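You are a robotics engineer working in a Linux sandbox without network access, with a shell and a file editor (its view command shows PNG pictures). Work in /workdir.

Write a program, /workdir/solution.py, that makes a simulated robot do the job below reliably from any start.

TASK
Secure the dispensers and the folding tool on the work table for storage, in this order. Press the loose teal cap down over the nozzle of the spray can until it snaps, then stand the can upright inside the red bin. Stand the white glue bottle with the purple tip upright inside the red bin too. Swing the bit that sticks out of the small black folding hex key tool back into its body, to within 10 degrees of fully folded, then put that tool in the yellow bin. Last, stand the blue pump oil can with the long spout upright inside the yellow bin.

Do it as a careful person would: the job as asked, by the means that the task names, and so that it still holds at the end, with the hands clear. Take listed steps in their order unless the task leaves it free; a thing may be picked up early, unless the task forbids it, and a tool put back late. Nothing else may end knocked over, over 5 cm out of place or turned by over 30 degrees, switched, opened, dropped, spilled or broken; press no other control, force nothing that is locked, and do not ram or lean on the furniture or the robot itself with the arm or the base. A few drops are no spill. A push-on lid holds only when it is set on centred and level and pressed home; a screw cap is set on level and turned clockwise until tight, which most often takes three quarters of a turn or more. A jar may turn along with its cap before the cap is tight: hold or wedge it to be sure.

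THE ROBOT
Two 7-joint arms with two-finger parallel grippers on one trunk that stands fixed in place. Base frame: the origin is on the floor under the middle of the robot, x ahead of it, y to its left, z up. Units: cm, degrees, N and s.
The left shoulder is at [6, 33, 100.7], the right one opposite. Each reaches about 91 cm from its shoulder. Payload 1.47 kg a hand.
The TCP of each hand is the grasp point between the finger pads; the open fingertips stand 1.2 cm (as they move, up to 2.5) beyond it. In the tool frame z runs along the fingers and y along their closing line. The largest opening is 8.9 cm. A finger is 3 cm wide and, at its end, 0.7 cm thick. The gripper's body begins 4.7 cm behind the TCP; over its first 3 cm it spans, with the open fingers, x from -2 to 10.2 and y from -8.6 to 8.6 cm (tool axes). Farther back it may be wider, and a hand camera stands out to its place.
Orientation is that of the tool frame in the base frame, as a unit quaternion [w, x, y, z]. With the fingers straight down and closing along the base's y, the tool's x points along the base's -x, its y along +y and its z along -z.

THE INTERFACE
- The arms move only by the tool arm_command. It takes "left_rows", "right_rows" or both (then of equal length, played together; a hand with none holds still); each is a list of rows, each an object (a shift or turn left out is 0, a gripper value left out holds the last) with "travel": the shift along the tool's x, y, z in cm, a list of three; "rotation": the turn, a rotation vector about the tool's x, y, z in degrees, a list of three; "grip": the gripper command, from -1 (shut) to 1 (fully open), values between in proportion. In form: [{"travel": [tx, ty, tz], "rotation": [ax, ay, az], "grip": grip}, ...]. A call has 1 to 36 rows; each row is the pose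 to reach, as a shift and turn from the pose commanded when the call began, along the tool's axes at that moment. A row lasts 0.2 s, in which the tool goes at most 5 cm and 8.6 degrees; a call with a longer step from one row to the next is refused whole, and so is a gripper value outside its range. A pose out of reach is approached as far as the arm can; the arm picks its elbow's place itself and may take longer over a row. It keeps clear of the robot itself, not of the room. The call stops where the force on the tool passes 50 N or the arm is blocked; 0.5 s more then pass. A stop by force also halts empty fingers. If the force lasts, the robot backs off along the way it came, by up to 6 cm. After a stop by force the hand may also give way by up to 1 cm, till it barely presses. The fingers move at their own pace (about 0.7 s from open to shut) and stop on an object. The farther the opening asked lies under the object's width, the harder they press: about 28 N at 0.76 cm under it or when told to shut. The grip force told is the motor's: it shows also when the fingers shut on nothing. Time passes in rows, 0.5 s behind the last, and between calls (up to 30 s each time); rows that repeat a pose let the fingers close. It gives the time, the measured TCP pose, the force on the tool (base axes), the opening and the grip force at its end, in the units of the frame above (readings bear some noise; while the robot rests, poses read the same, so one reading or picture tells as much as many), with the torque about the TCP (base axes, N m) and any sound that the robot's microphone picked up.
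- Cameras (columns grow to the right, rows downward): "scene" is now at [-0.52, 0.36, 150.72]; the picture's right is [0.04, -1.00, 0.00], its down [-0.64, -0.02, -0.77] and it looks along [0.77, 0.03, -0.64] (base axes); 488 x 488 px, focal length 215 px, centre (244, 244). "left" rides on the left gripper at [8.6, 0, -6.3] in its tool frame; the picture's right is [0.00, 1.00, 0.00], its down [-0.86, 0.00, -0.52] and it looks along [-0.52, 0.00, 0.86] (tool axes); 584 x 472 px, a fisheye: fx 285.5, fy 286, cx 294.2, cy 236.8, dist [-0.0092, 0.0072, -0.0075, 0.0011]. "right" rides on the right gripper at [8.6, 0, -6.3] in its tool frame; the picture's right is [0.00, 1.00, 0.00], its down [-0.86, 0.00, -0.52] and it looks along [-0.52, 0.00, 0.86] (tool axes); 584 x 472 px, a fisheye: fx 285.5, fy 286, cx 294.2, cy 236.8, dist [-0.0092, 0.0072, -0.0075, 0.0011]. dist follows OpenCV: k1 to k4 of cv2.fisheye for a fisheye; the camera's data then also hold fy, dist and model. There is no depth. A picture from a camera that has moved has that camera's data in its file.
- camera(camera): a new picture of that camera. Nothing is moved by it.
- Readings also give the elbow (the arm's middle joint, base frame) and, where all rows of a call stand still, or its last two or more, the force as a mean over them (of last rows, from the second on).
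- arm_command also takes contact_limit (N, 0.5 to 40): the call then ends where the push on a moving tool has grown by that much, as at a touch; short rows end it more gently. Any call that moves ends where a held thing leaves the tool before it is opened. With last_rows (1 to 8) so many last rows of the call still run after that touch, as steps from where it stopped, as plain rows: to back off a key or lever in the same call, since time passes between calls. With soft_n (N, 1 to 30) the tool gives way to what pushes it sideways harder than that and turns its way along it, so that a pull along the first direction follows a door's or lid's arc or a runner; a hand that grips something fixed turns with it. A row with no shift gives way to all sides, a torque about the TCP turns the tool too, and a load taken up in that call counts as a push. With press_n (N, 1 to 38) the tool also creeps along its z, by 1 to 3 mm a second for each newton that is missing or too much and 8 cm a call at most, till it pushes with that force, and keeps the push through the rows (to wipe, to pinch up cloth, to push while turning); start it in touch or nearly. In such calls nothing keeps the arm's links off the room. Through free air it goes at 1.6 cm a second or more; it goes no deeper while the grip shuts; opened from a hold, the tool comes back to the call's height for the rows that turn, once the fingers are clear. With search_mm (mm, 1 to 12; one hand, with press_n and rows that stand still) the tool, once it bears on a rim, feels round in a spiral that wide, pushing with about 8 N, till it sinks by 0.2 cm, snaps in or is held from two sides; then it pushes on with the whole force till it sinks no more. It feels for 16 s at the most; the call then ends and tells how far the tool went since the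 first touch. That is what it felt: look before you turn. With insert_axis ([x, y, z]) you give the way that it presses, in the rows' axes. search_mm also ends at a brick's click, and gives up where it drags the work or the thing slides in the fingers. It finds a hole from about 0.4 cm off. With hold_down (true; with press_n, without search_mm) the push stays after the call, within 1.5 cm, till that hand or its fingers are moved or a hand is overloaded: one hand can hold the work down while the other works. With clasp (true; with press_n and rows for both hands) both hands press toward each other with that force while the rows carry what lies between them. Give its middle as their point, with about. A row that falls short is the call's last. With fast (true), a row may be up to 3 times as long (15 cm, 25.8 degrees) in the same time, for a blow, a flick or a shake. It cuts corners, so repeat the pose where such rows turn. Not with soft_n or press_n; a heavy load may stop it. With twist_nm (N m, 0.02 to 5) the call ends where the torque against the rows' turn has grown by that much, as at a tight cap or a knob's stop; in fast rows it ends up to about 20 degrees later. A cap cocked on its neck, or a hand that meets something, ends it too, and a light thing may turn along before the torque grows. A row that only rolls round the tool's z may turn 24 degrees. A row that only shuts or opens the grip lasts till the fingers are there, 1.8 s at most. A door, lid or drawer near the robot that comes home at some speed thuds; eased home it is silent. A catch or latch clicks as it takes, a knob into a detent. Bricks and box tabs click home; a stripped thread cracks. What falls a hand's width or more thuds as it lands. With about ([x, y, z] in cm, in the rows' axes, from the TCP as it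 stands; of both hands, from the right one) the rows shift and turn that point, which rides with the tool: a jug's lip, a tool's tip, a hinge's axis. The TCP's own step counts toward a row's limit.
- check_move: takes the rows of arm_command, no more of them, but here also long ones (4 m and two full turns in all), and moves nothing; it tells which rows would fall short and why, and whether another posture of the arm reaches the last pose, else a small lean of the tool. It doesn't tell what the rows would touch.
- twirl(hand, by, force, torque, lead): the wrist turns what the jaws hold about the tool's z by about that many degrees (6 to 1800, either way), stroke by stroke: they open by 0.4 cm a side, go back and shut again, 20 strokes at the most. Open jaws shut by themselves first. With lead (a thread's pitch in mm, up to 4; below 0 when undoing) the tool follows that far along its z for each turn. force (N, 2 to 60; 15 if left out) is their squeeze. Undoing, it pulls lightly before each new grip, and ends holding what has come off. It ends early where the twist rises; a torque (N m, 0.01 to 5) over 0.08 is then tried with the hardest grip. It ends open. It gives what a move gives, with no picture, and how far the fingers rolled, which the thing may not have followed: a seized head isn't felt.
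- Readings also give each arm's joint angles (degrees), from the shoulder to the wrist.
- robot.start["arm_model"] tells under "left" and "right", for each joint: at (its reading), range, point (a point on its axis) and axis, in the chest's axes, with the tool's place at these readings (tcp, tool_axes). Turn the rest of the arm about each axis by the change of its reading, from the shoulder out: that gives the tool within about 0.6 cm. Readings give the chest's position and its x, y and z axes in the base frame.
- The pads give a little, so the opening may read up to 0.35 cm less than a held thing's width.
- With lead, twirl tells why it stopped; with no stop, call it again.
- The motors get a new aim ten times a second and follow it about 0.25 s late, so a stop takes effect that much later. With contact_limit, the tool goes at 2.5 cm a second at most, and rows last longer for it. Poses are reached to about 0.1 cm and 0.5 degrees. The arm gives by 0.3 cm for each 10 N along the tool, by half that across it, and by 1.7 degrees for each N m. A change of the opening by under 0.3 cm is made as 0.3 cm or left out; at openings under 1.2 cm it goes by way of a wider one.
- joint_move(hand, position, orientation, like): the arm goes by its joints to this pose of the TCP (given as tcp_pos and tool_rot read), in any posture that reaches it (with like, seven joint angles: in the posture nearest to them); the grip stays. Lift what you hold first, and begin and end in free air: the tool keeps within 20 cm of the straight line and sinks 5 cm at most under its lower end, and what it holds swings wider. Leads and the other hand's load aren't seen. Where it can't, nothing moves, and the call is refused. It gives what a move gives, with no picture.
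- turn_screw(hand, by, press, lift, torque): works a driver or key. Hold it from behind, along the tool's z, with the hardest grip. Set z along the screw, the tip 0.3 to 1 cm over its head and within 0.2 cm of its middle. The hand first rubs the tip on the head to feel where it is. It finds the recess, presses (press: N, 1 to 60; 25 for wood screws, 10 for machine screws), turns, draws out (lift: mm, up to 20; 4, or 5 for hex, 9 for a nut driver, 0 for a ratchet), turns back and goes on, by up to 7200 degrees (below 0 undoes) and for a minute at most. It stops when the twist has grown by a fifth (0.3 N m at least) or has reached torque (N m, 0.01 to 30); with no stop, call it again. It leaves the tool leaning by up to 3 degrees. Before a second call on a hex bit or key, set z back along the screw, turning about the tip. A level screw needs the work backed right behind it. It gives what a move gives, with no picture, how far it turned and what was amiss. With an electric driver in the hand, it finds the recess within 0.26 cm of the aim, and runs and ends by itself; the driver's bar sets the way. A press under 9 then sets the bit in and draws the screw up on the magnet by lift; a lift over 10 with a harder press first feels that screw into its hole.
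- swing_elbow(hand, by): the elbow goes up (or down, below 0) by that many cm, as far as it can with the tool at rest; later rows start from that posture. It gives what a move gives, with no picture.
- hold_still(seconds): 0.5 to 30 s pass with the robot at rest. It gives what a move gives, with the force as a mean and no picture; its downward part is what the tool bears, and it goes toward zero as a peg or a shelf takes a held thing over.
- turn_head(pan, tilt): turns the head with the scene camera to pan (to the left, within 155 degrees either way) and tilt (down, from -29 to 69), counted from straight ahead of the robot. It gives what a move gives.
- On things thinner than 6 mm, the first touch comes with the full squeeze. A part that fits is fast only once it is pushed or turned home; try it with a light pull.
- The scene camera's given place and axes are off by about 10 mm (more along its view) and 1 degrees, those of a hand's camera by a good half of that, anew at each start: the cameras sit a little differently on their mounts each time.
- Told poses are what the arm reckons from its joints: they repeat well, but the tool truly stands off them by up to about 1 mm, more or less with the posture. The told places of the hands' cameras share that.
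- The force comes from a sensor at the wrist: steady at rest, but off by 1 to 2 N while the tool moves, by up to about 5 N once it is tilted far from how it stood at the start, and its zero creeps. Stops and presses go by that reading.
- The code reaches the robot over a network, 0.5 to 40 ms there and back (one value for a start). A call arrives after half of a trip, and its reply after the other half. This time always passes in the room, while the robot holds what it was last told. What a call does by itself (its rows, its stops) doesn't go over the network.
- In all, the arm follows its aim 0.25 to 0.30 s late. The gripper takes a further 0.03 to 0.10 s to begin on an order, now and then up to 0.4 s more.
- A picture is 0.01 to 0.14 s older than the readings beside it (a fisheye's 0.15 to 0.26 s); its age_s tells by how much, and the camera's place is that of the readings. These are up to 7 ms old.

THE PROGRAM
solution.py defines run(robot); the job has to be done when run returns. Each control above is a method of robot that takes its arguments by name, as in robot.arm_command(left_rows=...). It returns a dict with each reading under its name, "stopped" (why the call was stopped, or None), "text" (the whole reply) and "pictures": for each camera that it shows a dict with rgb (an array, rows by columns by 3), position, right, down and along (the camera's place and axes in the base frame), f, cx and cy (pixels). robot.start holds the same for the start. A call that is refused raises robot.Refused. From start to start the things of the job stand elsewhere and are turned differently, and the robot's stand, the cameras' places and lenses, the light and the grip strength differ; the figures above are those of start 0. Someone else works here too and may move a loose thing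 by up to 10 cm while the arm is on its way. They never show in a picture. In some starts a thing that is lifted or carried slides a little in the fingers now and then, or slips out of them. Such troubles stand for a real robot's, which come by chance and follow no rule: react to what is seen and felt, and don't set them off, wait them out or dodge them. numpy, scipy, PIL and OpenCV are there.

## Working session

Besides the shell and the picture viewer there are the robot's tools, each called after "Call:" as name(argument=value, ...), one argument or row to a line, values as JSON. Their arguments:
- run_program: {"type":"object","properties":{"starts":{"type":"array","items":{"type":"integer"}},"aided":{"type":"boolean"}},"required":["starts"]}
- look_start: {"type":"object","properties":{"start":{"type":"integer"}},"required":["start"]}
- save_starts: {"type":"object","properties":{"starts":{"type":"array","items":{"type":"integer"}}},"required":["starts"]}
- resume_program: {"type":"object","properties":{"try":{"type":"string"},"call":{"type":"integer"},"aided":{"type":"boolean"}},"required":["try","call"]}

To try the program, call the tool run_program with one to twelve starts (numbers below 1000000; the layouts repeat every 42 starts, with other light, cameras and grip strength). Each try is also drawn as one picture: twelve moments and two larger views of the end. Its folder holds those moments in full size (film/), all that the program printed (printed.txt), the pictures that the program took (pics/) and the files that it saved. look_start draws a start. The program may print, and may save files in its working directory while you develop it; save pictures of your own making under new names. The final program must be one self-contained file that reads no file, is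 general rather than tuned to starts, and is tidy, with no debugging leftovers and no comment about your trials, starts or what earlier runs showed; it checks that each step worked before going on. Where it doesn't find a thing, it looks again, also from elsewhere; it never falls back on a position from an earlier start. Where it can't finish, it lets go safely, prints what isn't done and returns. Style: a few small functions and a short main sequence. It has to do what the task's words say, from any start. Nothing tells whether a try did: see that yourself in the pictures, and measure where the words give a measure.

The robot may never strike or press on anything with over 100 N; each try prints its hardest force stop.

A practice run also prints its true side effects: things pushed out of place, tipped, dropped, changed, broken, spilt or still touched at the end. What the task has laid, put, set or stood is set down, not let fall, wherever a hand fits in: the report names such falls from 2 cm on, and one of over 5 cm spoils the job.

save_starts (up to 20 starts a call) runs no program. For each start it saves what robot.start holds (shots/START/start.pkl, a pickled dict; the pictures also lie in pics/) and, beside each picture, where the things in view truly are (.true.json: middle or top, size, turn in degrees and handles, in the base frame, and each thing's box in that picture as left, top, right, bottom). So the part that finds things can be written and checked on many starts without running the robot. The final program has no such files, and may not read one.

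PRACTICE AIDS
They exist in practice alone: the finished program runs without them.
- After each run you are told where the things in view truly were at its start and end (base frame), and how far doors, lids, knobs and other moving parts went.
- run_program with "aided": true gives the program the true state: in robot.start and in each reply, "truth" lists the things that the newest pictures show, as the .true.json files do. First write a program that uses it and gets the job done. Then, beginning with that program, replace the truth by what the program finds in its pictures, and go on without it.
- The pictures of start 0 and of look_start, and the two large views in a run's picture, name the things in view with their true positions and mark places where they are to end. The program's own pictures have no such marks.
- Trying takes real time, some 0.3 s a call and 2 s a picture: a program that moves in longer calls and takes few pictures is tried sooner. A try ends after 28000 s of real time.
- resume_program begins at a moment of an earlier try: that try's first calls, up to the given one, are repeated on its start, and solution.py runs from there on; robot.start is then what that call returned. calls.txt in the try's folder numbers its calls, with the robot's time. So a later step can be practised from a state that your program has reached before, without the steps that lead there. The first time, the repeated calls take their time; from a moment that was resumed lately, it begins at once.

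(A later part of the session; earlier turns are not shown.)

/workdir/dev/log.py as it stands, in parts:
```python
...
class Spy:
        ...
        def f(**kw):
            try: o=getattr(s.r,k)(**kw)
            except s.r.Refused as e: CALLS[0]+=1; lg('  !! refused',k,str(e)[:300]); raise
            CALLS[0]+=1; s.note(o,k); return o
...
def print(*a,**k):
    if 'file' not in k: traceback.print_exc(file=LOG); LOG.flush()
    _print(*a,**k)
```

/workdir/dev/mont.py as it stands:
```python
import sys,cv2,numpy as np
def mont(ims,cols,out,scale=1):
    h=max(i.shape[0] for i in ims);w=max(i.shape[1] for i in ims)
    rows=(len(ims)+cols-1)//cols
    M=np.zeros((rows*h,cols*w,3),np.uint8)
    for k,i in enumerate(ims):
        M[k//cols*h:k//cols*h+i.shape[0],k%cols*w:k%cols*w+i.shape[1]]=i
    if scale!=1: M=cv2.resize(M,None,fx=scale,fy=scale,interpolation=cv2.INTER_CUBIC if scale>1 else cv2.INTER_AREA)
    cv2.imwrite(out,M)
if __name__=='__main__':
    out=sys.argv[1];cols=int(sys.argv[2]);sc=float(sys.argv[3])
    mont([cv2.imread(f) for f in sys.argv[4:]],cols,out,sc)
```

Call:
run_program(
  starts=[168,169,170,171,172,173,174,175,176,177,178],
  aided=true,
)

```text
start 168: the program ran to its end; ended at 413 s after 270 calls; force stops 0; side effects: none; picture: runs/053_start168/film.png
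truly, at the start (base frame, cm): contact cleaner can middle [60.6, 7.5, 79.6], turned -45.0 degrees; glue bottle middle [71.9, -36.4, 80.2], turned -20.0 degrees; folding hex key tool middle [71.6, 16.9, 72.6], turned 35.0 degrees; parts bin middle [65.0, 37.1, 77.7], turned -147.0 degrees; oil can middle [76.3, -55.2, 80.8], turned 32.0 degrees
truly, at the end (base frame, cm): contact cleaner can middle [65.9, -7.6, 80.0], turned -42.0 degrees; glue bottle middle [68.4, -15.4, 80.6], turned 65.0 degrees; fold-out cross-head bit middle [62.7, 41.2, 73.1], turned to 0.1 degrees (shut 0.0, open 180.0); folding hex key tool middle [63.9, 41.8, 73.0], turned 123.0 degrees; parts bin middle [65.0, 37.1, 77.7], turned -147.0 degrees; oil can middle [66.7, 30.4, 81.2], turned 75.0 degrees; parts bin top [65.0, 37.1, 71.9], turned -147.0 degrees
truly, parts that move: fold-out cross-head bit turns from 0 (shut) to 180 (open) degrees: 178 at the start, -0 to 178 on the way, 0.1 at the end; five millimetre hex key turns from 0 (shut) to 180 (open) degrees: 0 at the start, 0 to 0.1 on the way, 0.1 at the end; six millimetre hex key turns from 0 (shut) to 180 (open) degrees: 0 at the start, 0 to 0.1 on the way, 0.1 at the end; four millimetre hex key turns from 0 (shut) to 180 (open) degrees: 0 at the start, 0 to 0.1 on the way, 0.1 at the end; three millimetre hex key turns from 0 (shut) to 180 (open) degrees: 0 at the start, 0 to 0.1 on the way, 0.1 at the end; two millimetre hex key turns from 0 (shut) to 180 (open) degrees: 0 at the start, 0 to 0.1 on the way, 0.1 at the end; hand vacuum switch turns from -11 (shut) to 11 (open) degrees: -11 at the start, -11 to -11 on the way, -11 at the end; dust cup release button slides from 0 (shut) to 3 (open) mm: -0 at the start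, -0 to -0 on the way, -0 at the end

start 169: the program ran to its end; ended at 172 s after 117 calls; force stops 0; side effects: none; picture: runs/053_start169/film.png
truly, at the start (base frame, cm): contact cleaner can middle [52.3, 4.5, 79.6], turned 19.0 degrees; parts bin top [55.5, -14.3, 71.9], turned 98.0 degrees; glue bottle middle [50.0, -35.5, 80.2], turned -84.0 degrees; folding hex key tool middle [65.1, 10.7, 72.6], turned -23.0 degrees; parts bin middle [55.6, 39.3, 77.7], turned 123.0 degrees; oil can middle [52.4, -55.2, 80.8], turned 89.0 degrees; parts bin top [55.6, 39.3, 71.9], turned 123.0 degrees; lid middle [52.0, 18.0, 73.8], turned 90.0 degrees; parts bin middle [55.5, -14.3, 77.7], turned 98.0 degrees
truly, at the end (base frame, cm): contact cleaner can middle [58.2, 1.7, 79.6], turned 24.0 degrees; parts bin top [55.5, -14.3, 71.9], turned 98.0 degrees; glue bottle middle [50.0, -35.5, 80.2], turned -84.0 degrees; fold-out cross-head bit middle [67.3, 15.5, 72.5], turned to 178.0 degrees (shut 0.0, open 180.0); folding hex key tool middle [65.1, 10.7, 72.6], turned -23.0 degrees; parts bin middle [55.6, 39.3, 77.7], turned 123.0 degrees; oil can middle [52.4, -55.2, 80.8], turned 89.0 degrees; parts bin top [55.6, 39.3, 71.9], turned 123.0 degrees; grey fan plug middle [50.0, -77.5, 93.0], turned -180.0 degrees
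truly, parts that move: fold-out cross-head bit turns from 0 (shut) to 180 (open) degrees: 178 at the start, 178 to 178 on the way, 178 at the end; five millimetre hex key turns from 0 (shut) to 180 (open) degrees: 0 at the start, 0 to 0 on the way, 0 at the end; six millimetre hex key turns from 0 (shut) to 180 (open) degrees: 0 at the start, 0 to 0 on the way, 0 at the end; four millimetre hex key turns from 0 (shut) to 180 (open) degrees: 0 at the start, 0 to 0 on the way, 0 at the end; hand vacuum switch turns from -11 (shut) to 11 (open) degrees: -11 at the start, -11 to -11 on the way, -11 at the end; dust cup release button slides from 0 (shut) to 3 (open) mm: -0 at the start, -0 to -0 on the way, -0 at the end; fan rotor turns from 0 (shut) to 360 (open) degrees: -0 at the start, -0 to -0 on the way, -0 at the end; two millimetre hex key turns from 0 (shut) to 180 (open) degrees: 0 at the start, 0 to 0 on the way, 0 at the end
Stopped: there is no place to put the capped can down. Not done: standing the can in the red bin; standing the glue in the red bin; folding the tool and putting it in the yellow bin; standing the oil can in the yellow bin

start 170: the program ran to its end; ended at 459 s after 305 calls; force stops 0; side effects: none; picture: runs/053_start170/film.png
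truly, at the start (base frame, cm): contact cleaner can middle [56.0, 13.1, 79.6], turned 95.0 degrees; parts bin top [62.8, -2.8, 71.9], turned -89.0 degrees; glue bottle middle [56.1, -26.3, 80.2], turned 2.0 degrees; folding hex key tool middle [67.9, 20.9, 72.6], turned -154.0 degrees; parts bin middle [60.1, 38.6, 77.7], turned -72.0 degrees; oil can middle [53.9, -51.6, 80.8], turned -86.0 degrees; parts bin top [60.1, 38.6, 71.9], turned -72.0 degrees; parts bin middle [62.8, -2.8, 77.7], turned -89.0 degrees; lid middle [57.0, 23.0, 73.8], turned 90.0 degrees
truly, at the end (base frame, cm): contact cleaner can middle [56.5, -3.1, 80.0], turned 96.0 degrees; glue bottle middle [64.4, -4.8, 80.6], turned 1.0 degrees; folding hex key tool middle [55.4, 38.6, 73.0], turned -163.0 degrees; parts bin middle [60.1, 38.6, 77.7], turned -72.0 degrees; oil can middle [60.6, 41.2, 81.2], turned -30.0 degrees; parts bin top [60.1, 38.6, 71.9], turned -72.0 degrees; grey fan plug middle [55.0, -72.5, 93.0], turned -180.0 degrees; six millimetre hex key middle [54.2, 40.5, 73.0], turned to 0.1 degrees (shut 0.0, open 180.0); five millimetre hex key middle [55.0, 40.7, 73.0], turned to 0.1 degrees (shut 0.0, open 180.0)
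truly, parts that move: fold-out cross-head bit turns from 0 (shut) to 180 (open) degrees: 178 at the start, -0 to 178 on the way, 0.1 at the end; six millimetre hex key turns from 0 (shut) to 180 (open) degrees: 0 at the start, 0 to 0.1 on the way, 0.1 at the end; five millimetre hex key turns from 0 (shut) to 180 (open) degrees: 0 at the start, 0 to 0.1 on the way, 0.1 at the end; fan rotor turns from 0 (shut) to 360 (open) degrees: -0 at the start, -0 to -0 on the way, -0 at the end; hand vacuum switch turns from -11 (shut) to 11 (open) degrees: -11 at the start, -11 to -11 on the way, -11 at the end; four millimetre hex key turns from 0 (shut) to 180 (open) degrees: 0 at the start, 0 to 0.1 on the way, 0.1 at the end; three millimetre hex key turns from 0 (shut) to 180 (open) degrees: 0 at the start, 0 to 0.1 on the way, 0.1 at the end; two millimetre hex key turns from 0 (shut) to 180 (open) degrees: 0 at the start, 0 to 0.1 on the way, 0.1 at the end

start 171: the program ran to its end; ended at 582 s after 358 calls; force stops 0; side effects: none; picture: runs/053_start171/film.png
truly, at the start (base frame, cm): contact cleaner can middle [53.8, 13.2, 79.6], turned -88.0 degrees; glue bottle middle [65.5, -27.8, 80.2], turned -102.0 degrees; folding hex key tool middle [70.9, 14.0, 72.6], turned -122.0 degrees; parts bin middle [58.3, 44.1, 77.7], turned 23.0 degrees; oil can middle [59.9, -47.2, 80.8], turned -8.0 degrees; lid middle [57.0, 23.0, 73.8], turned 90.0 degrees; parts bin middle [61.0, -7.9, 77.7], turned 163.0 degrees; spare nozzle wheel middle [62.1, -16.1, 72.4], turned 163.0 degrees
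truly, at the end (base frame, cm): contact cleaner can middle [63.0, -1.9, 80.0], turned -88.0 degrees; parts bin top [61.0, -7.9, 71.9], turned 163.0 degrees; glue bottle middle [60.6, -9.5, 80.6], turned -108.0 degrees; fold-out cross-head bit middle [61.7, 41.4, 73.1], turned to 0.9 degrees (shut 0.0, open 180.0); folding hex key tool middle [61.0, 40.2, 73.0], turned -22.0 degrees; parts bin middle [58.3, 44.1, 77.7], turned 23.0 degrees; oil can middle [54.5, 43.9, 81.2], turned 65.0 degrees; grey fan plug middle [55.0, -72.5, 93.0], turned -180.0 degrees
truly, parts that move: fold-out cross-head bit turns from 0 (shut) to 180 (open) degrees: 178 at the start, -0 to 178 on the way, 0.9 at the end; six millimetre hex key turns from 0 (shut) to 180 (open) degrees: 0 at the start, 0 to 6.2 on the way, 0 at the end; five millimetre hex key turns from 0 (shut) to 180 (open) degrees: 0 at the start, 0 to 4.5 on the way, 0 at the end; two millimetre hex key turns from 0 (shut) to 180 (open) degrees: 0 at the start, 0 to 4.9 on the way, 4.9 at the end; fan rotor turns from 0 (shut) to 360 (open) degrees: -0 at the start, -0 to -0 on the way, -0 at the end; hand vacuum switch turns from -11 (shut) to 11 (open) degrees: -11 at the start, -11 to -11 on the way, -11 at the end; four millimetre hex key turns from 0 (shut) to 180 (open) degrees: 0 at the start, 0 to 5.5 on the way, 5.5 at the end; three millimetre hex key turns from 0 (shut) to 180 (open) degrees: 0 at the start, 0 to 5.4 on the way, 5.4 at the end

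start 172: the program ran to its end; ended at 461 s after 296 calls; force stops 0; side effects: none; picture: runs/053_start172/film.png
truly, at the start (base frame, cm): contact cleaner can middle [70.5, 23.6, 79.6], turned -85.0 degrees; glue bottle middle [67.3, -23.9, 80.2], turned 168.0 degrees; folding hex key tool middle [53.6, 18.4, 72.6], turned -149.0 degrees; parts bin middle [63.1, 47.8, 77.7], turned 38.0 degrees; oil can middle [58.2, -50.8, 80.8], turned -131.0 degrees; lid middle [57.0, 28.0, 73.8], turned 90.0 degrees
truly, at the end (base frame, cm): contact cleaner can middle [66.3, -9.2, 80.0], turned -93.0 degrees; parts bin top [65.4, -3.4, 71.9], turned 8.0 degrees; glue bottle middle [63.2, -2.0, 80.6], turned 154.0 degrees; fold-out cross-head bit middle [66.0, 44.4, 73.1], turned to 0.1 degrees (shut 0.0, open 180.0); folding hex key tool middle [67.1, 45.1, 73.0], turned 128.0 degrees; parts bin middle [63.1, 47.8, 77.7], turned 38.0 degrees; oil can middle [57.6, 51.5, 81.2], turned -3.0 degrees; parts bin top [63.1, 47.8, 71.9], turned 38.0 degrees; grey fan plug middle [55.0, -67.5, 93.0], turned -180.0 degrees
truly, parts that move: fold-out cross-head bit turns from 0 (shut) to 180 (open) degrees: 178 at the start, -0 to 178.7 on the way, 0.1 at the end; four millimetre hex key turns from 0 (shut) to 180 (open) degrees: 0 at the start, 0 to 0.1 on the way, 0.1 at the end; five millimetre hex key turns from 0 (shut) to 180 (open) degrees: 0 at the start, 0 to 0.1 on the way, 0.1 at the end; six millimetre hex key turns from 0 (shut) to 180 (open) degrees: 0 at the start, 0 to 0.1 on the way, 0.1 at the end; three millimetre hex key turns from 0 (shut) to 180 (open) degrees: 0 at the start, 0 to 0.1 on the way, 0.1 at the end; fan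 rotor turns from 0 (shut) to 360 (open) degrees: -0 at the start, -0 to -0 on the way, -0 at the end; two millimetre hex key turns from 0 (shut) to 180 (open) degrees: 0 at the start, 0 to 0.1 on the way, 0.1 at the end; hand vacuum switch turns from -11 (shut) to 11 (open) degrees: -11 at the start, -11 to -11 on the way, -11 at the end

start 173: the program ran to its end; ended at 419 s after 270 calls; force stops 0; side effects: none; picture: runs/053_start173/film.png
truly, at the start (base frame, cm): contact cleaner can middle [71.8, 21.6, 79.6], turned -23.0 degrees; parts bin top [61.9, -3.9, 71.9], turned 71.0 degrees; glue bottle middle [61.4, -29.6, 80.2], turned 142.0 degrees; folding hex key tool middle [57.3, 13.0, 72.6], turned -153.0 degrees; parts bin middle [60.8, 40.1, 77.7], turned -3.0 degrees; oil can middle [66.4, -54.8, 80.8], turned -16.0 degrees; lid middle [57.0, 23.0, 73.8], turned 90.0 degrees; parts bin middle [61.9, -3.9, 77.7], turned 71.0 degrees
truly, at the end (base frame, cm): contact cleaner can middle [67.9, -6.2, 80.0], turned -27.0 degrees; glue bottle middle [60.4, -3.5, 80.6], turned 161.0 degrees; fold-out cross-head bit middle [61.1, 35.6, 73.1], turned to 0.1 degrees (shut 0.0, open 180.0); folding hex key tool middle [62.4, 35.4, 73.0], turned 87.0 degrees; parts bin middle [60.8, 40.1, 77.7], turned -3.0 degrees; oil can middle [59.0, 41.2, 81.2], turned 51.0 degrees; grey fan plug middle [55.0, -72.5, 93.0], turned -180.0 degrees
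truly, parts that move: fold-out cross-head bit turns from 0 (shut) to 180 (open) degrees: 178 at the start, -0 to 178 on the way, 0.1 at the end; six millimetre hex key turns from 0 (shut) to 180 (open) degrees: 0 at the start, 0 to 0.1 on the way, 0.1 at the end; five millimetre hex key turns from 0 (shut) to 180 (open) degrees: 0 at the start, 0 to 0.1 on the way, 0.1 at the end; fan rotor turns from 0 (shut) to 360 (open) degrees: -0 at the start, -0 to -0 on the way, -0 at the end; hand vacuum switch turns from -11 (shut) to 11 (open) degrees: -11 at the start, -11 to -11 on the way, -11 at the end; four millimetre hex key turns from 0 (shut) to 180 (open) degrees: 0 at the start, 0 to 0.1 on the way, 0.1 at the end; two millimetre hex key turns from 0 (shut) to 180 (open) degrees: 0 at the start, 0 to 0.1 on the way, 0.1 at the end; three millimetre hex key turns from 0 (shut) to 180 (open) degrees: 0 at the start, 0 to 0.1 on the way, 0.1 at the end

start 174: the program ran to its end; ended at 572 s after 355 calls; force stops 0; side effects: none; picture: runs/053_start174/film.png
truly, at the start (base frame, cm): contact cleaner can middle [51.8, 28.3, 79.6], turned -17.0 degrees; parts bin top [43.3, -1.3, 71.9], turned 86.0 degrees; glue bottle middle [40.4, -18.7, 80.2], turned 150.0 degrees; fold-out cross-head bit middle [40.9, 19.4, 72.5], turned to 178.0 degrees (shut 0.0, open 180.0); folding hex key tool middle [46.1, 18.6, 72.6], turned 84.0 degrees; parts bin middle [39.4, 52.5, 77.7], turned 103.0 degrees; oil can middle [60.8, -45.0, 80.8], turned -175.0 degrees; parts bin top [39.4, 52.5, 71.9], turned 103.0 degrees; parts bin middle [43.3, -1.3, 77.7], turned 86.0 degrees; lid middle [37.0, 33.0, 73.8], turned 90.0 degrees; spare nozzle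 wheel middle [35.3, 1.3, 72.4], turned 86.0 degrees; spare nozzle wheel middle [35.6, -4.3, 72.4], turned 86.0 degrees
truly, at the end (base frame, cm): contact cleaner can middle [49.7, -1.7, 80.0], turned -20.0 degrees; glue bottle middle [41.9, -1.4, 80.6], turned 146.0 degrees; fold-out cross-head bit middle [44.3, 52.9, 73.1], turned to 0.1 degrees (shut 0.0, open 180.0); folding hex key tool middle [44.4, 51.6, 73.0], turned 13.0 degrees; parts bin middle [39.4, 52.5, 77.7], turned 103.0 degrees; oil can middle [39.2, 50.5, 81.2], turned 157.0 degrees; parts bin top [39.4, 52.5, 71.9], turned 103.0 degrees; grey fan plug middle [35.0, -62.5, 93.0], turned -180.0 degrees; five millimetre hex key middle [44.6, 49.4, 73.0], turned to 2.4 degrees (shut 0.0, open 180.0); six millimetre hex key middle [45.5, 49.6, 73.0], turned to 2.3 degrees (shut 0.0, open 180.0); two millimetre hex key middle [43.1, 53.4, 73.1], turned to 3.2 degrees (shut 0.0, open 180.0); three millimetre hex key middle [44.9, 53.8, 73.0], turned to 3.7 degrees (shut 0.0, open 180.0); fan cord middle [55.8, -49.2, 74.9]
truly, parts that move: fold-out cross-head bit turns from 0 (shut) to 180 (open) degrees: 178 at the start, -0 to 178 on the way, 0.1 at the end; five millimetre hex key turns from 0 (shut) to 180 (open) degrees: 0 at the start, 0 to 2.4 on the way, 2.4 at the end; six millimetre hex key turns from 0 (shut) to 180 (open) degrees: 0 at the start, 0 to 2.3 on the way, 2.3 at the end; hand vacuum switch turns from -11 (shut) to 11 (open) degrees: -11 at the start, -11 to -11 on the way, -11 at the end; fan rotor turns from 0 (shut) to 360 (open) degrees: -0 at the start, -0 to -0 on the way, -0 at the end; four millimetre hex key turns from 0 (shut) to 180 (open) degrees: 0 at the start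, 0 to 2.6 on the way, 2.6 at the end; two millimetre hex key turns from 0 (shut) to 180 (open) degrees: 0 at the start, 0 to 3.2 on the way, 3.2 at the end; three millimetre hex key turns from 0 (shut) to 180 (open) degrees: 0 at the start, 0 to 3.7 on the way, 3.7 at the end

start 175: the program ran to its end; ended at 1457 s after 917 calls; force stops 0; side effects: none; picture: runs/053_start175/film.png
truly, at the start (base frame, cm): contact cleaner can middle [59.6, 13.7, 79.6], turned 171.0 degrees; glue bottle middle [60.6, -30.5, 80.2], turned -170.0 degrees; folding hex key tool middle [71.2, 19.6, 72.6], turned 171.0 degrees; parts bin middle [64.9, 40.4, 77.7], turned 175.0 degrees; oil can middle [84.5, -46.5, 80.8], turned -166.0 degrees; parts bin middle [64.8, -9.0, 77.7], turned -175.0 degrees
truly, at the end (base frame, cm): contact cleaner can middle [64.3, -2.7, 80.0], turned 153.0 degrees; parts bin top [64.8, -9.0, 71.9], turned -175.0 degrees; glue bottle middle [64.8, -10.6, 80.6], turned -130.0 degrees; fold-out cross-head bit middle [76.2, -0.9, 73.3], turned to 175.9 degrees (shut 0.0, open 180.0); folding hex key tool middle [76.0, 4.4, 73.5], turned -54.0 degrees; parts bin middle [64.9, 40.4, 77.7], turned 175.0 degrees; oil can middle [84.5, -46.5, 80.8], turned -166.0 degrees; grey fan plug middle [60.0, -72.5, 93.0], turned -180.0 degrees
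truly, parts that move: fold-out cross-head bit turns from 0 (shut) to 180 (open) degrees: 178 at the start, 175.9 to 178 on the way, 175.9 at the end; six millimetre hex key turns from 0 (shut) to 180 (open) degrees: 0 at the start, 0 to 0 on the way, 0 at the end; five millimetre hex key turns from 0 (shut) to 180 (open) degrees: 0 at the start, 0 to 1.2 on the way, 1.2 at the end; four millimetre hex key turns from 0 (shut) to 180 (open) degrees: 0 at the start, 0 to 2 on the way, 2 at the end; three millimetre hex key turns from 0 (shut) to 180 (open) degrees: 0 at the start, 0 to 2.8 on the way, 2.8 at the end; two millimetre hex key turns from 0 (shut) to 180 (open) degrees: 0 at the start, 0 to 0.2 on the way, 0.2 at the end; hand vacuum switch turns from -11 (shut) to 11 (open) degrees: -11 at the start, -11 to -11 on the way, -11 at the end; dust cup release button slides from 0 (shut) to 3 (open) mm: -0 at the start, -0 to -0 on the way, -0 at the end
Stopped: the tool could not be folded and put in the yellow bin. Not done: folding the tool and putting it in the yellow bin; standing the oil can in the yellow bin

start 176: the program ran to its end; ended at 458 s after 296 calls; force stops 0; side effects: none; picture: runs/053_start176/film.png
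truly, at the start (base frame, cm): contact cleaner can middle [59.8, 9.8, 79.6], turned -176.0 degrees; parts bin top [65.1, -12.9, 71.9], turned -88.0 degrees; glue bottle middle [68.3, -27.4, 80.2], turned 155.0 degrees; folding hex key tool middle [69.6, 14.6, 72.6], turned 166.0 degrees; parts bin middle [67.4, 42.2, 77.7], turned -149.0 degrees; oil can middle [64.3, -56.5, 80.8], turned -104.0 degrees
truly, at the end (base frame, cm): contact cleaner can middle [58.7, -12.9, 80.0], turned -174.0 degrees; glue bottle middle [66.8, -12.9, 80.6], turned 170.0 degrees; folding hex key tool middle [66.6, 46.9, 73.0], turned 122.0 degrees; parts bin middle [67.4, 42.2, 77.7], turned -149.0 degrees; oil can middle [66.4, 39.8, 81.2], turned -11.0 degrees; grey fan plug middle [60.0, -72.5, 93.0], turned 180.0 degrees; lid middle [58.7, -12.9, 87.2], turned 90.0 degrees
truly, parts that move: fold-out cross-head bit turns from 0 (shut) to 180 (open) degrees: 178 at the start, -0 to 178 on the way, 0.1 at the end; six millimetre hex key turns from 0 (shut) to 180 (open) degrees: 0 at the start, 0 to 0.1 on the way, 0.1 at the end; five millimetre hex key turns from 0 (shut) to 180 (open) degrees: 0 at the start, 0 to 0.1 on the way, 0.1 at the end; four millimetre hex key turns from 0 (shut) to 180 (open) degrees: 0 at the start, 0 to 0.1 on the way, 0.1 at the end; three millimetre hex key turns from 0 (shut) to 180 (open) degrees: 0 at the start, 0 to 0.1 on the way, 0.1 at the end; two millimetre hex key turns from 0 (shut) to 180 (open) degrees: 0 at the start, 0 to 0.1 on the way, 0.1 at the end; hand vacuum switch turns from -11 (shut) to 11 (open) degrees: -11 at the start, -11 to -11 on the way, -11 at the end; fan rotor turns from 0 (shut) to 360 (open) degrees: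 -0 at the start, -0 to -0 on the way, -0 at the end

start 177: the program ran to its end; ended at 528 s after 333 calls; force stops 0; side effects: none; picture: runs/053_start177/film.png
truly, at the start (base frame, cm): contact cleaner can middle [51.4, 12.7, 79.6], turned -137.0 degrees; parts bin top [58.0, -10.0, 71.9], turned -180.0 degrees; glue bottle middle [59.7, -26.9, 80.2], turned -22.0 degrees; folding hex key tool middle [65.7, 17.4, 72.6], turned 167.0 degrees; parts bin middle [56.2, 45.2, 77.7], turned 0.0 degrees; oil can middle [58.2, -52.8, 80.8], turned 71.0 degrees; parts bin top [56.2, 45.2, 71.9], turned 0.0 degrees; parts bin middle [58.0, -10.0, 77.7], turned -180.0 degrees; lid middle [52.0, 23.0, 73.8], turned 90.0 degrees; spare nozzle wheel middle [56.0, -18.2, 72.4], turned -180.0 degrees; spare nozzle wheel middle [61.5, -17.5, 72.4], turned -180.0 degrees
truly, at the end (base frame, cm): contact cleaner can middle [58.2, -3.8, 80.0], turned -137.0 degrees; parts bin top [58.0, -10.0, 71.9], turned -180.0 degrees; glue bottle middle [58.1, -11.7, 80.6], turned -15.0 degrees; fold-out cross-head bit middle [56.0, 39.6, 73.1], turned to 0.1 degrees (shut 0.0, open 180.0); folding hex key tool middle [55.2, 40.7, 73.0], turned -135.0 degrees; parts bin middle [56.2, 45.2, 77.7], turned 0.0 degrees; oil can middle [56.0, 46.1, 81.2], turned 53.0 degrees; grey fan plug middle [50.0, -72.5, 93.0], turned -180.0 degrees; six millimetre hex key middle [53.3, 41.8, 73.0], turned to 0.1 degrees (shut 0.0, open 180.0); five millimetre hex key middle [53.9, 42.4, 73.0], turned to 0.1 degrees (shut 0.0, open 180.0); four millimetre hex key middle [54.4, 42.9, 73.0], turned to 0.1 degrees (shut 0.0, open 180.0); three millimetre hex key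 middle [56.0, 38.6, 73.1], turned to 0.1 degrees (shut 0.0, open 180.0)
truly, parts that move: fold-out cross-head bit turns from 0 (shut) to 180 (open) degrees: 178 at the start, -0 to 178 on the way, 0.1 at the end; six millimetre hex key turns from 0 (shut) to 180 (open) degrees: 0 at the start, 0 to 0.1 on the way, 0.1 at the end; five millimetre hex key turns from 0 (shut) to 180 (open) degrees: 0 at the start, 0 to 0.1 on the way, 0.1 at the end; four millimetre hex key turns from 0 (shut) to 180 (open) degrees: 0 at the start, 0 to 0.1 on the way, 0.1 at the end; three millimetre hex key turns from 0 (shut) to 180 (open) degrees: 0 at the start, 0 to 0.1 on the way, 0.1 at the end; hand vacuum switch turns from -11 (shut) to 11 (open) degrees: -11 at the start, -11 to -11 on the way, -11 at the end; dust cup release button slides from 0 (shut) to 3 (open) mm: -0 at the start, -0 to -0 on the way, -0 at the end; fan rotor turns from 0 (shut) to 360 (open) degrees: -0 at the start, -0 to -0 on the way, -0 at the end

start 178: the program ran to its end; ended at 420 s after 277 calls; force stops 0; side effects: none; picture: runs/053_start178/film.png
truly, at the start (base frame, cm): contact cleaner can middle [60.2, 6.7, 79.6], turned 130.0 degrees; parts bin top [65.2, -8.8, 71.9], turned 82.0 degrees; glue bottle middle [58.9, -36.7, 80.2], turned 79.0 degrees; folding hex key tool middle [71.9, 18.1, 72.6], turned -45.0 degrees; parts bin middle [64.1, 38.6, 77.7], turned -33.0 degrees; oil can middle [74.0, -32.8, 80.8], turned 100.0 degrees; parts bin top [64.1, 38.6, 71.9], turned -33.0 degrees; parts bin middle [65.2, -8.8, 77.7], turned 82.0 degrees; lid middle [62.0, 18.0, 73.8], turned 90.0 degrees
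truly, at the end (base frame, cm): contact cleaner can middle [71.5, -9.7, 80.0], turned 132.0 degrees; glue bottle middle [63.0, -8.7, 80.6], turned 67.0 degrees; fold-out cross-head bit middle [61.2, 34.9, 73.1], turned to 0.1 degrees (shut 0.0, open 180.0); folding hex key tool middle [60.2, 35.8, 73.0], turned -123.0 degrees; parts bin middle [64.1, 38.6, 77.7], turned -33.0 degrees; oil can middle [69.2, 43.0, 81.2], turned -171.0 degrees; parts bin top [64.1, 38.6, 71.9], turned -33.0 degrees
truly, parts that move: six millimetre hex key turns from 0 (shut) to 180 (open) degrees: 0 at the start, 0 to 0.1 on the way, 0.1 at the end; fold-out cross-head bit turns from 0 (shut) to 180 (open) degrees: 178 at the start, -0 to 178 on the way, 0.1 at the end; five millimetre hex key turns from 0 (shut) to 180 (open) degrees: 0 at the start, 0 to 0.1 on the way, 0.1 at the end; four millimetre hex key turns from 0 (shut) to 180 (open) degrees: 0 at the start, 0 to 0.1 on the way, 0.1 at the end; two millimetre hex key turns from 0 (shut) to 180 (open) degrees: 0 at the start, 0 to 0.1 on the way, 0.1 at the end; three millimetre hex key turns from 0 (shut) to 180 (open) degrees: 0 at the start, 0 to 0.1 on the way, 0.1 at the end; hand vacuum switch turns from -11 (shut) to 11 (open) degrees: -11 at the start, -11 to -11 on the way, -11 at the end; dust cup release button slides from 0 (shut) to 3 (open) mm: -0 at the start, -0 to -0 on the way, -0 at the end
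```

```bash
cd /workdir; grep -v "  hold" runs/053_start169/log.txt | cut -c1-190 | sed -n 8,60p
```

```text
[43 48s] height 71.59 area [ 52. 107. -70.  70.] free 306 [array([-0.33, -0.65,  0.18,  0.2 , -0.25, -0.49]), array([ 0.01,  0.14, -0.07,  0.26, -0.06,  0.25])]
[50 61s]   see can n2 q 0.69 [52.28  4.44 71.59]  moved 0.0 err [-0.02 -0.06] ttilt 0
[56 66s]   see cap n2 q 0.90 [51.94 17.98 71.59]  moved 0.1 err [-0.06 -0.02] ttilt 0
[56 66s] plan cap homes left grasp [0] gap 2.6 (1s)
[61 74s]   see cap n1 q 0.61 [51.97 17.97 71.59]  moved 0.0 err [-0.03 -0.03] ttilt 0
[63 78s] grab l [51.96 17.93 74.36] w 5.93 F [-1.   0.1  2.6] q [  23   25   -5  125    4   30 -125] (0s)
[64 80s] pick l [51.92 18.04 77.04] w 5.93 F [-0.3 -0.3 -0.4] q [  23   21   -5  126    3   33 -124] (0s)
[64 80s] carry l [51.92 18.04 77.04] w 5.93 F [-0.3 -0.3 -0.4] q [  23   21   -5  126    3   33 -124] (0s)
[66 81s]   see can n1 q 0.58 [52.41  4.31 71.59]  moved 0.2 err [ 0.11 -0.19] ttilt 0
[66 81s]   way cap rows 10 high 10 top 19 x -0/4/0 m 29
[67 84s] carry l [52.2   4.53 90.18] w 6.51 F [-0.2 -0.1 -0.1] q [  33   17   -1  106    1   57 -109] (0s)
[68 87s]   let_go cap w 6.55 z 13.03 at [52.23  4.45]
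[70 89s] set_down True l [52.21  4.44 98.53] w 7.57 F [-0.3 -0.4 -0.1] q [  32   14    0   97    0   69 -109] (0s)
[70 89s] put_home True (0s)
[76 95s]   see can n2 q 0.68 [52.21  4.45 71.59]  moved 0.1 err [-0.09 -0.05] ttilt 0
[81 101s]   see capped can n1 q 0.78 [52.28  4.41 71.59]  moved 0.1 err [-0.02 -0.09] ttilt 0
[83 108s]   !! arm_command stopped in row 25 (left hand): the force on the tool changed snap
[84 109s] press_cap True (0s)
[91 117s]   see red bin n2 q 0.88 [ 55.88 -14.33  71.59] face 0.71/0.00 yaw 8 tilt 0 moved 0.2 err [ 0.38 -0.03] 0.2 ttilt 0
[98 125s]   see capped can n2 q 0.75 [52.21  4.45 71.59]  moved 0.0 err [-0.09 -0.05] ttilt 0
[98 125s]   see fallen capped can n2 q 0.75 lean 2 ttilt 0 err [-0.09  0.2  -0.04]
[98 125s] plan capped can homes right grasp [0] gap 3.0 (1s)
[104 137s]   see capped can n1 q 0.74 [52.51  4.52 71.59]  moved 0.3 err [0.21 0.02] ttilt 0
[106 142s] grab r [52.27  4.45 85.16] w 6.59 F [ 0.6  1.  -0.1] q [  36   30    3   95   -2   54 -120] (0s)
[107 144s] pick r [52.14  4.43 87.87] w 6.59 F [ 0.   0.3 -3.2] q [  36   29    4   93   -2   58 -120] (0s)
[107 144s] carry r [52.14  4.43 87.87] w 6.59 F [ 0.   0.3 -3.2] q [  36   29    4   93   -2   58 -120] (0s)
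[109 145s]   see red bin n1 q 0.80 [ 55.8  -14.37  71.59] face 0.00/0.00 yaw 8 tilt 0 moved 0.1 err [ 0.3  -0.07] 0.4 ttilt 0
[109 145s]   way capped can rows 15 high 12 top 16 x 4/15/10 m 17
[110 148s]   !! arm_command None pop
[110 148s] carry r [ 62.04 -13.45  88.44] w 6.71 F [ 0.3  0.2 -0.2] q [  20   28   -1   93    1   59 -139] (0s)
[112 154s] set_down False r [ 61.96 -13.39 100.89] w 6.71 F [ 0.1  0.1 -0.6] q [  19   24    1   79    0   78 -139] (0s)
[112 154s] put_home False (0s)
[112 154s] put_aside raised Trouble('there is no place to put the capped can down')
Traceback (most recent call last):
  File "solution.py", line 1711, in run
    step(bench)
    ~~~~^^^^^^^
  File "solution.py", line 1705, in <lambda>
    ('standing the can in the red bin', lambda bench: stow(bench, 'capped can')),
                                                      ~~~~^^^^^^^^^^^^^^^^^^^^^
  File "solution.py", line 1677, in stow
    if move(bench, name) and bench.locate(name) and is_home(bench, name):
       ~~~~^^^^^^^^^^^^^
  File "solution.py", line 1488, in move
    put_aside(bench, found[0])
    ~~~~~~~~~^^^^^^^^^^^^^^^^^
  File "solution.py", line 1773, in g
    try: r=f(*a,**k)
           ~^^^^^^^^
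  File "solution.py", line 1368, in put_aside
    raise Trouble(f'there is no place to put the {hand.load[0]} down')
<run_path>.Trouble: there is no place to put the capped can down
[112 154s] put_aside raised Trouble('there is no place to put the capped can down')
```

```bash
cd /workdir && grep -v "  hold\|yellow bin" runs/053_start175/log.txt | cut -c1-170 | awk '/see tool/{f++} f>=2' | head -75
```

```text
[206 276s]   see tool n2 q 0.86 [71.31 19.64 71.6 ] face 0.98/0.27 yaw -100 tilt 0 bit 0.72 keys 0.05 tbit 178.0 moved 0.2 err [0.11 0.04] -0.5 ttilt 1
[206 276s] plan tool folding left grasp [4] gap 1.7 (2s)
[211 285s]   see tool n1 q 0.66 [71.06 19.27 71.6 ] face 1.10/0.42 yaw -98 tilt 0 bit 0.62 keys 0.08 tbit 178.0 moved 0.4 err [-0.14 -0.33] 1.5 ttilt 1
[213 290s] grab l [71.56 20.24 74.44] w 4.1 F [-0.1  0.2  0.1] q [12 55 -1 72  2 54 75] (0s)
[214 291s] pick l [71.58 20.28 77.13] w 4.1 F [-0.1 -0.2 -1.3] q [12 52 -2 71  2 56 74] (0s)
[214 291s]   way tool rows 11 high 10 top 15 x 16/18/18 m 14
[215 296s] carry l [73.13 12.69 77.28] w 4.1 F [-0.1  0.3 -1.6] q [ 20  62  -6  54   6  64 104] (0s)
[216 297s]   way tool rows 13 high 13 top 21 x 18/18/18 m 13
[217 300s]   !! arm_command stopped in row 11 (left hand): the held thing left the tool; thud
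[218 301s]   let_go tool w 0.0 z 17.96 at [72.99 14.41]
[220 304s] carry raised Lost('the tool is not in the fingers')
[220 304s] fold raised Lost('the tool is not in the fingers')
[232 316s]   see tool n2 q 0.47 [86.62 26.58 71.6 ] face 0.17/0.14 yaw -1 tilt 0 bit 0.07 keys 0.06 tbit 175.9 moved 20.0 err [10.72 22.18] -44.7 ttilt 90
[232 316s]   see tool on edge n2 q 0.84 [76.01  4.4  71.6 ] face 0.60/0.33 yaw -88 tilt 0  
[232 316s]   see fallen tool n2 q 0.84 lean 90 ttilt 90 err [ 0.11 -0.    0.15]
[238 321s]   see tool n4 q 0.37 [77.12  4.61 71.6 ] face 0.28/0.24 yaw -88 tilt 0 bit 0.08 keys 0.12 tbit 175.9 moved 0.2 err [1.22 0.21] -131.8 ttilt 90
[238 321s]   see tool on edge n4 q 0.84 [75.97  4.42 71.6 ] face 0.55/0.34 yaw -90 tilt 0  
[238 321s]   see fallen tool n4 q 0.84 lean 90 ttilt 90 err [0.07 0.02 0.15]
[244 343s] drag left pull [6.05 3.51] tilt 45 (0s)
[256 355s]   see tool n2 q 0.43 [75.08  4.44 71.6 ] face 0.26/0.26 yaw -90 tilt 0 bit 0.10 keys 0.10 tbit 175.9 moved 8.8 err [-0.82  0.04] -135.7 ttilt 90
[256 355s]   see tool on edge n2 q 0.72 [75.92  4.44 71.6 ] face 0.50/0.30 yaw -90 tilt 0  
[256 355s]   see fallen tool n2 q 0.72 lean 90 ttilt 90 err [0.02 0.04 0.15]
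[262 362s]   see tool n4 q 0.36 [75.85  4.42 71.6 ] face 0.23/0.26 yaw -110 tilt 0 bit 0.03 keys 0.11 tbit 175.9 moved 1.2 err [-0.05  0.02] -155.8 ttilt 90
[262 362s]   see tool on edge n4 q 0.83 [75.96  4.36 71.6 ] face 0.44/0.34 yaw -90 tilt 0  
[262 362s]   see fallen tool n4 q 0.83 lean 90 ttilt 90 err [ 0.06 -0.04  0.15]
[268 382s] drag left pull [7. 0.] tilt 45 (0s)
[280 395s]   see tool n2 q 0.40 [91.15 16.19 71.6 ] face 0.10/0.13 yaw -131 tilt 0 bit 0.02 keys 0.06 tbit 175.9 moved 13.8 err [15.25 11.79] -166.8 ttilt 90
[280 395s]   see tool on edge n2 q 0.72 [75.86  4.65 71.6 ] face 0.74/0.22 yaw -86 tilt 0  
[280 395s]   see fallen tool n2 q 0.72 lean 90 ttilt 90 err [-0.04  0.25  0.15]
[286 402s]   see tool n4 q 0.31 [76.92  4.48 71.6 ] face 0.50/0.24 yaw -95 tilt 0 bit 0.31 keys 0.11 tbit 175.9 moved 0.2 err [1.02 0.08] -130.8 ttilt 90
[286 402s]   see tool on edge n4 q 0.83 [75.99  4.36 71.6 ] face 0.53/0.28 yaw -90 tilt 0  
[286 402s]   see fallen tool n4 q 0.83 lean 90 ttilt 90 err [ 0.09 -0.04  0.15]
[292 423s] drag left pull [6.08 3.47] tilt 45 (0s)
[304 435s]   see tool n2 q 0.40 [75.82  4.45 71.6 ] face 0.21/0.26 yaw -106 tilt 0 bit 0.01 keys 0.11 tbit 175.9 moved 8.1 err [-0.08  0.05] -152.2 ttilt 90
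[304 435s]   see tool on edge n2 q 0.69 [75.94  4.14 71.6 ] face 0.45/0.29 yaw -90 tilt 0  
[304 435s]   see fallen tool n2 q 0.69 lean 90 ttilt 90 err [ 0.04 -0.26  0.15]
[310 442s]   see tool n4 q 0.37 [75.87  4.46 71.6 ] face 0.22/0.26 yaw -109 tilt 0 bit 0.02 keys 0.12 tbit 175.9 moved 1.2 err [-0.03  0.06] -154.9 ttilt 90
[310 442s]   see tool on edge n4 q 0.82 [75.95  4.39 71.6 ] face 0.46/0.33 yaw -90 tilt 0  
[310 442s]   see fallen tool n4 q 0.82 lean 90 ttilt 90 err [ 0.05 -0.01  0.15]
[316 464s] drag left pull [ 7.   -0.02] tilt 45 (0s)
[328 477s]   see tool n2 q 0.39 [91.09 16.12 71.6 ] face 0.15/0.10 yaw 49 tilt 0 bit 0.01 keys 0.10 tbit 175.9 moved 13.7 err [15.19 11.72] -0.8 ttilt 90
[328 477s]   see tool on edge n2 q 0.65 [75.9   4.54 71.6 ] face 0.79/0.20 yaw -87 tilt 0  
[328 477s]   see fallen tool n2 q 0.65 lean 90 ttilt 90 err [-0.    0.14  0.15]
[334 483s]   see tool n4 q 0.32 [76.    4.59 71.6 ] face 0.23/0.24 yaw -109 tilt 0 bit 0.02 keys 0.13 tbit 175.9 moved 1.0 err [0.1  0.19] -158.7 ttilt 90
[334 483s]   see tool on edge n4 q 0.79 [75.99  4.4  71.6 ] face 0.58/0.27 yaw -90 tilt 0  
[334 483s]   see fallen tool n4 q 0.79 lean 90 ttilt 90 err [0.09 0.   0.15]
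[340 503s] drag left pull [6.08 3.48] tilt 45 (0s)
[352 516s]   see tool n2 q 0.37 [90.98 16.13 71.6 ] face 0.10/0.09 yaw -130 tilt 0 bit 0.01 keys 0.06 tbit 175.9 moved 11.4 err [15.08 11.73] -176.1 ttilt 90
[352 516s]   see tool on edge n2 q 0.76 [75.96  4.52 71.6 ] face 0.44/0.30 yaw -89 tilt 0  
[352 516s]   see fallen tool n2 q 0.76 lean 90 ttilt 90 err [0.06 0.12 0.15]
[358 523s]   see tool n4 q 0.30 [76.76  4.49 71.6 ] face 0.56/0.26 yaw -90 tilt 0 bit 0.35 keys 0.12 tbit 175.9 moved 0.3 err [0.86 0.09] -136.4 ttilt 90
[358 523s]   see tool on edge n4 q 0.83 [75.96  4.42 71.6 ] face 0.46/0.34 yaw -90 tilt 0  
[358 523s]   see fallen tool n4 q 0.83 lean 90 ttilt 90 err [0.06 0.02 0.15]
[364 544s] drag left pull [ 7.   -0.03] tilt 45 (0s)
[376 557s]   see tool n2 q 0.40 [91.1  16.14 71.6 ] face 0.10/0.14 yaw -131 tilt 0 bit 0.02 keys 0.06 tbit 175.9 moved 13.7 err [15.2  11.74] -170.0 ttilt 90
[376 557s]   see tool on edge n2 q 0.75 [75.85  4.82 71.6 ] face 0.88/0.21 yaw -86 tilt 0  
[376 557s]   see fallen tool n2 q 0.75 lean 90 ttilt 90 err [-0.05  0.42  0.15]
[382 564s]   see tool n4 q 0.29 [76.83  4.38 71.6 ] face 0.50/0.26 yaw -95 tilt 0 bit 0.28 keys 0.13 tbit 175.9 moved 0.5 err [ 0.93 -0.02] -133.8 ttilt 90
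[382 564s]   see tool on edge n4 q 0.81 [75.98  4.41 71.6 ] face 0.55/0.27 yaw -90 tilt 0  
[382 564s]   see fallen tool n4 q 0.81 lean 90 ttilt 90 err [0.08 0.01 0.15]
[388 584s] drag left pull [6.09 3.45] tilt 45 (0s)
[400 598s]   see tool n2 q 0.45 [75.75  4.32 71.6 ] face 0.22/0.25 yaw -105 tilt 0 bit 0.02 keys 0.10 tbit 175.9 moved 8.2 err [-0.25 -0.08] -149.5 ttilt 90
[400 598s]   see tool on edge n2 q 0.69 [75.96  4.14 71.6 ] face 0.59/0.29 yaw -89 tilt 0  
[400 598s]   see fallen tool n2 q 0.69 lean 90 ttilt 90 err [-0.04 -0.26  0.15]
[406 604s]   see tool n4 q 0.37 [75.89  4.45 71.6 ] face 0.23/0.27 yaw -110 tilt 0 bit 0.03 keys 0.12 tbit 175.9 moved 1.2 err [-0.11  0.05] -154.6 ttilt 90
[406 604s]   see tool on edge n4 q 0.79 [75.99  4.4  71.6 ] face 0.49/0.33 yaw -90 tilt 0  
[406 604s]   see fallen tool n4 q 0.79 lean 90 ttilt 90 err [-0.01 -0.    0.15]
[412 624s] drag left pull [7. 0.] tilt 45 (0s)
[424 637s]   see tool n2 q 0.41 [75.65  4.14 71.6 ] face 0.30/0.19 yaw -71 tilt 0 bit 0.05 keys 0.14 tbit 175.9 moved 8.4 err [-0.35 -0.26] -124.5 ttilt 90
[424 637s]   see tool on edge n2 q 0.75 [75.88  4.62 71.6 ] face 0.77/0.22 yaw -86 tilt 0  
[424 637s]   see fallen tool n2 q 0.75 lean 90 ttilt 90 err [-0.12  0.22  0.15]
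[430 644s]   see tool n4 q 0.32 [76.76  4.33 71.6 ] face 0.58/0.27 yaw -92 tilt 0 bit 0.35 keys 0.13 tbit 175.9 moved 0.4 err [ 0.76 -0.07] -145.0 ttilt 90
[430 644s]   see tool on edge n4 q 0.84 [76.01  4.41 71.6 ] face 0.55/0.28 yaw -90 tilt 0  
[430 644s]   see fallen tool n4 q 0.84 lean 90 ttilt 90 err [0.01 0.01 0.15]
[436 665s] drag left pull [6.08 3.48] tilt 45 (0s)
```

```bash
cd /workdir && grep -H " pop" runs/*/log.txt | cut -c1-150; echo; grep -H "raised Lost('the capped can is not in the f" runs/*/log.txt | grep carry | cut -c1-110 | tail -20; sed -n 238,246p runs/053_start175/calls.txt; ls runs/053_start175/pics | grep png | sed -n 68,80p | tr '\n' ' '; python3 - <<'E'
import cv2,numpy as np,glob
fs=sorted(glob.glob('runs/053_start175/pics/*.png'))
import json
sel=[f for f in fs if 268<=int(f.split('/')[-1][:3])<=325]
print(sel)
E
```

```text
runs/021_start7/log.txt:[143 209s]   !! arm_command stopped in row 6 (left hand): the held thing left the tool;  pop, thud
runs/053_start169/log.txt:[110 148s]   !! arm_command None pop

runs/021_start7/log.txt:[146 213s] carry raised Lost('the capped can is not in the fingers')
runs/032_start13/log.txt:[112 151s] carry raised Lost('the capped can is not in the fingers')
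runs/040_start55/log.txt:[112 152s] carry raised Lost('the capped can is not in the fingers')
238 321.2 s camera
239 326.2 s joint_move
240 327.4 s arm_command
241 329.4 s arm_command
242 334.9 s arm_command
243 340.3 s arm_command
244 342.7 s arm_command
245 345.2 s joint_move
246 346.3 s hold_still
297_left.png 300_left.png 310_left.png 313_left.png 316_left.png 319_left.png 322_left.png 326_left.png 336_left.png 339_left.png 342_left.png 345_left.png 348_left.png ['runs/053_start175/pics/270_left.png', 'runs/053_start175/pics/274_left.png', 'runs/053_start175/pics/284_left.png', 'runs/053_start175/pics/287_left.png', 'runs/053_start175/pics/290_left.png', 'runs/053_start175/pics/293_left.png', 'runs/053_start175/pics/297_left.png', 'runs/053_start175/pics/300_left.png', 'runs/053_start175/pics/310_left.png', 'runs/053_start175/pics/313_left.png', 'runs/053_start175/pics/316_left.png', 'runs/053_start175/pics/319_left.png', 'runs/053_start175/pics/322_left.png']
```

```bash
cd /workdir && python3 dev/mont.py /tmp/a.png 2 1 runs/053_start175/pics/{284,287,290,293}_left.png; ls runs/053_start169/film; python3 - <<'E'
import cv2,glob
fs=sorted(glob.glob('/workdir/runs/053_start169/film/*.png'))
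im=cv2.imread('/workdir/runs/053_start169/film.png')
cv2.imwrite('/tmp/b.png',cv2.resize(im[700:900,200:420],None,fx=3,fy=3,interpolation=cv2.INTER_CUBIC))
E
```

```text
00_0s.png
01_11s.png
02_30s.png
03_42s.png
04_55s.png
05_70s.png
06_89s.png
07_100s.png
08_114s.png
09_131s.png
10_161s.png
11_172s.png
```

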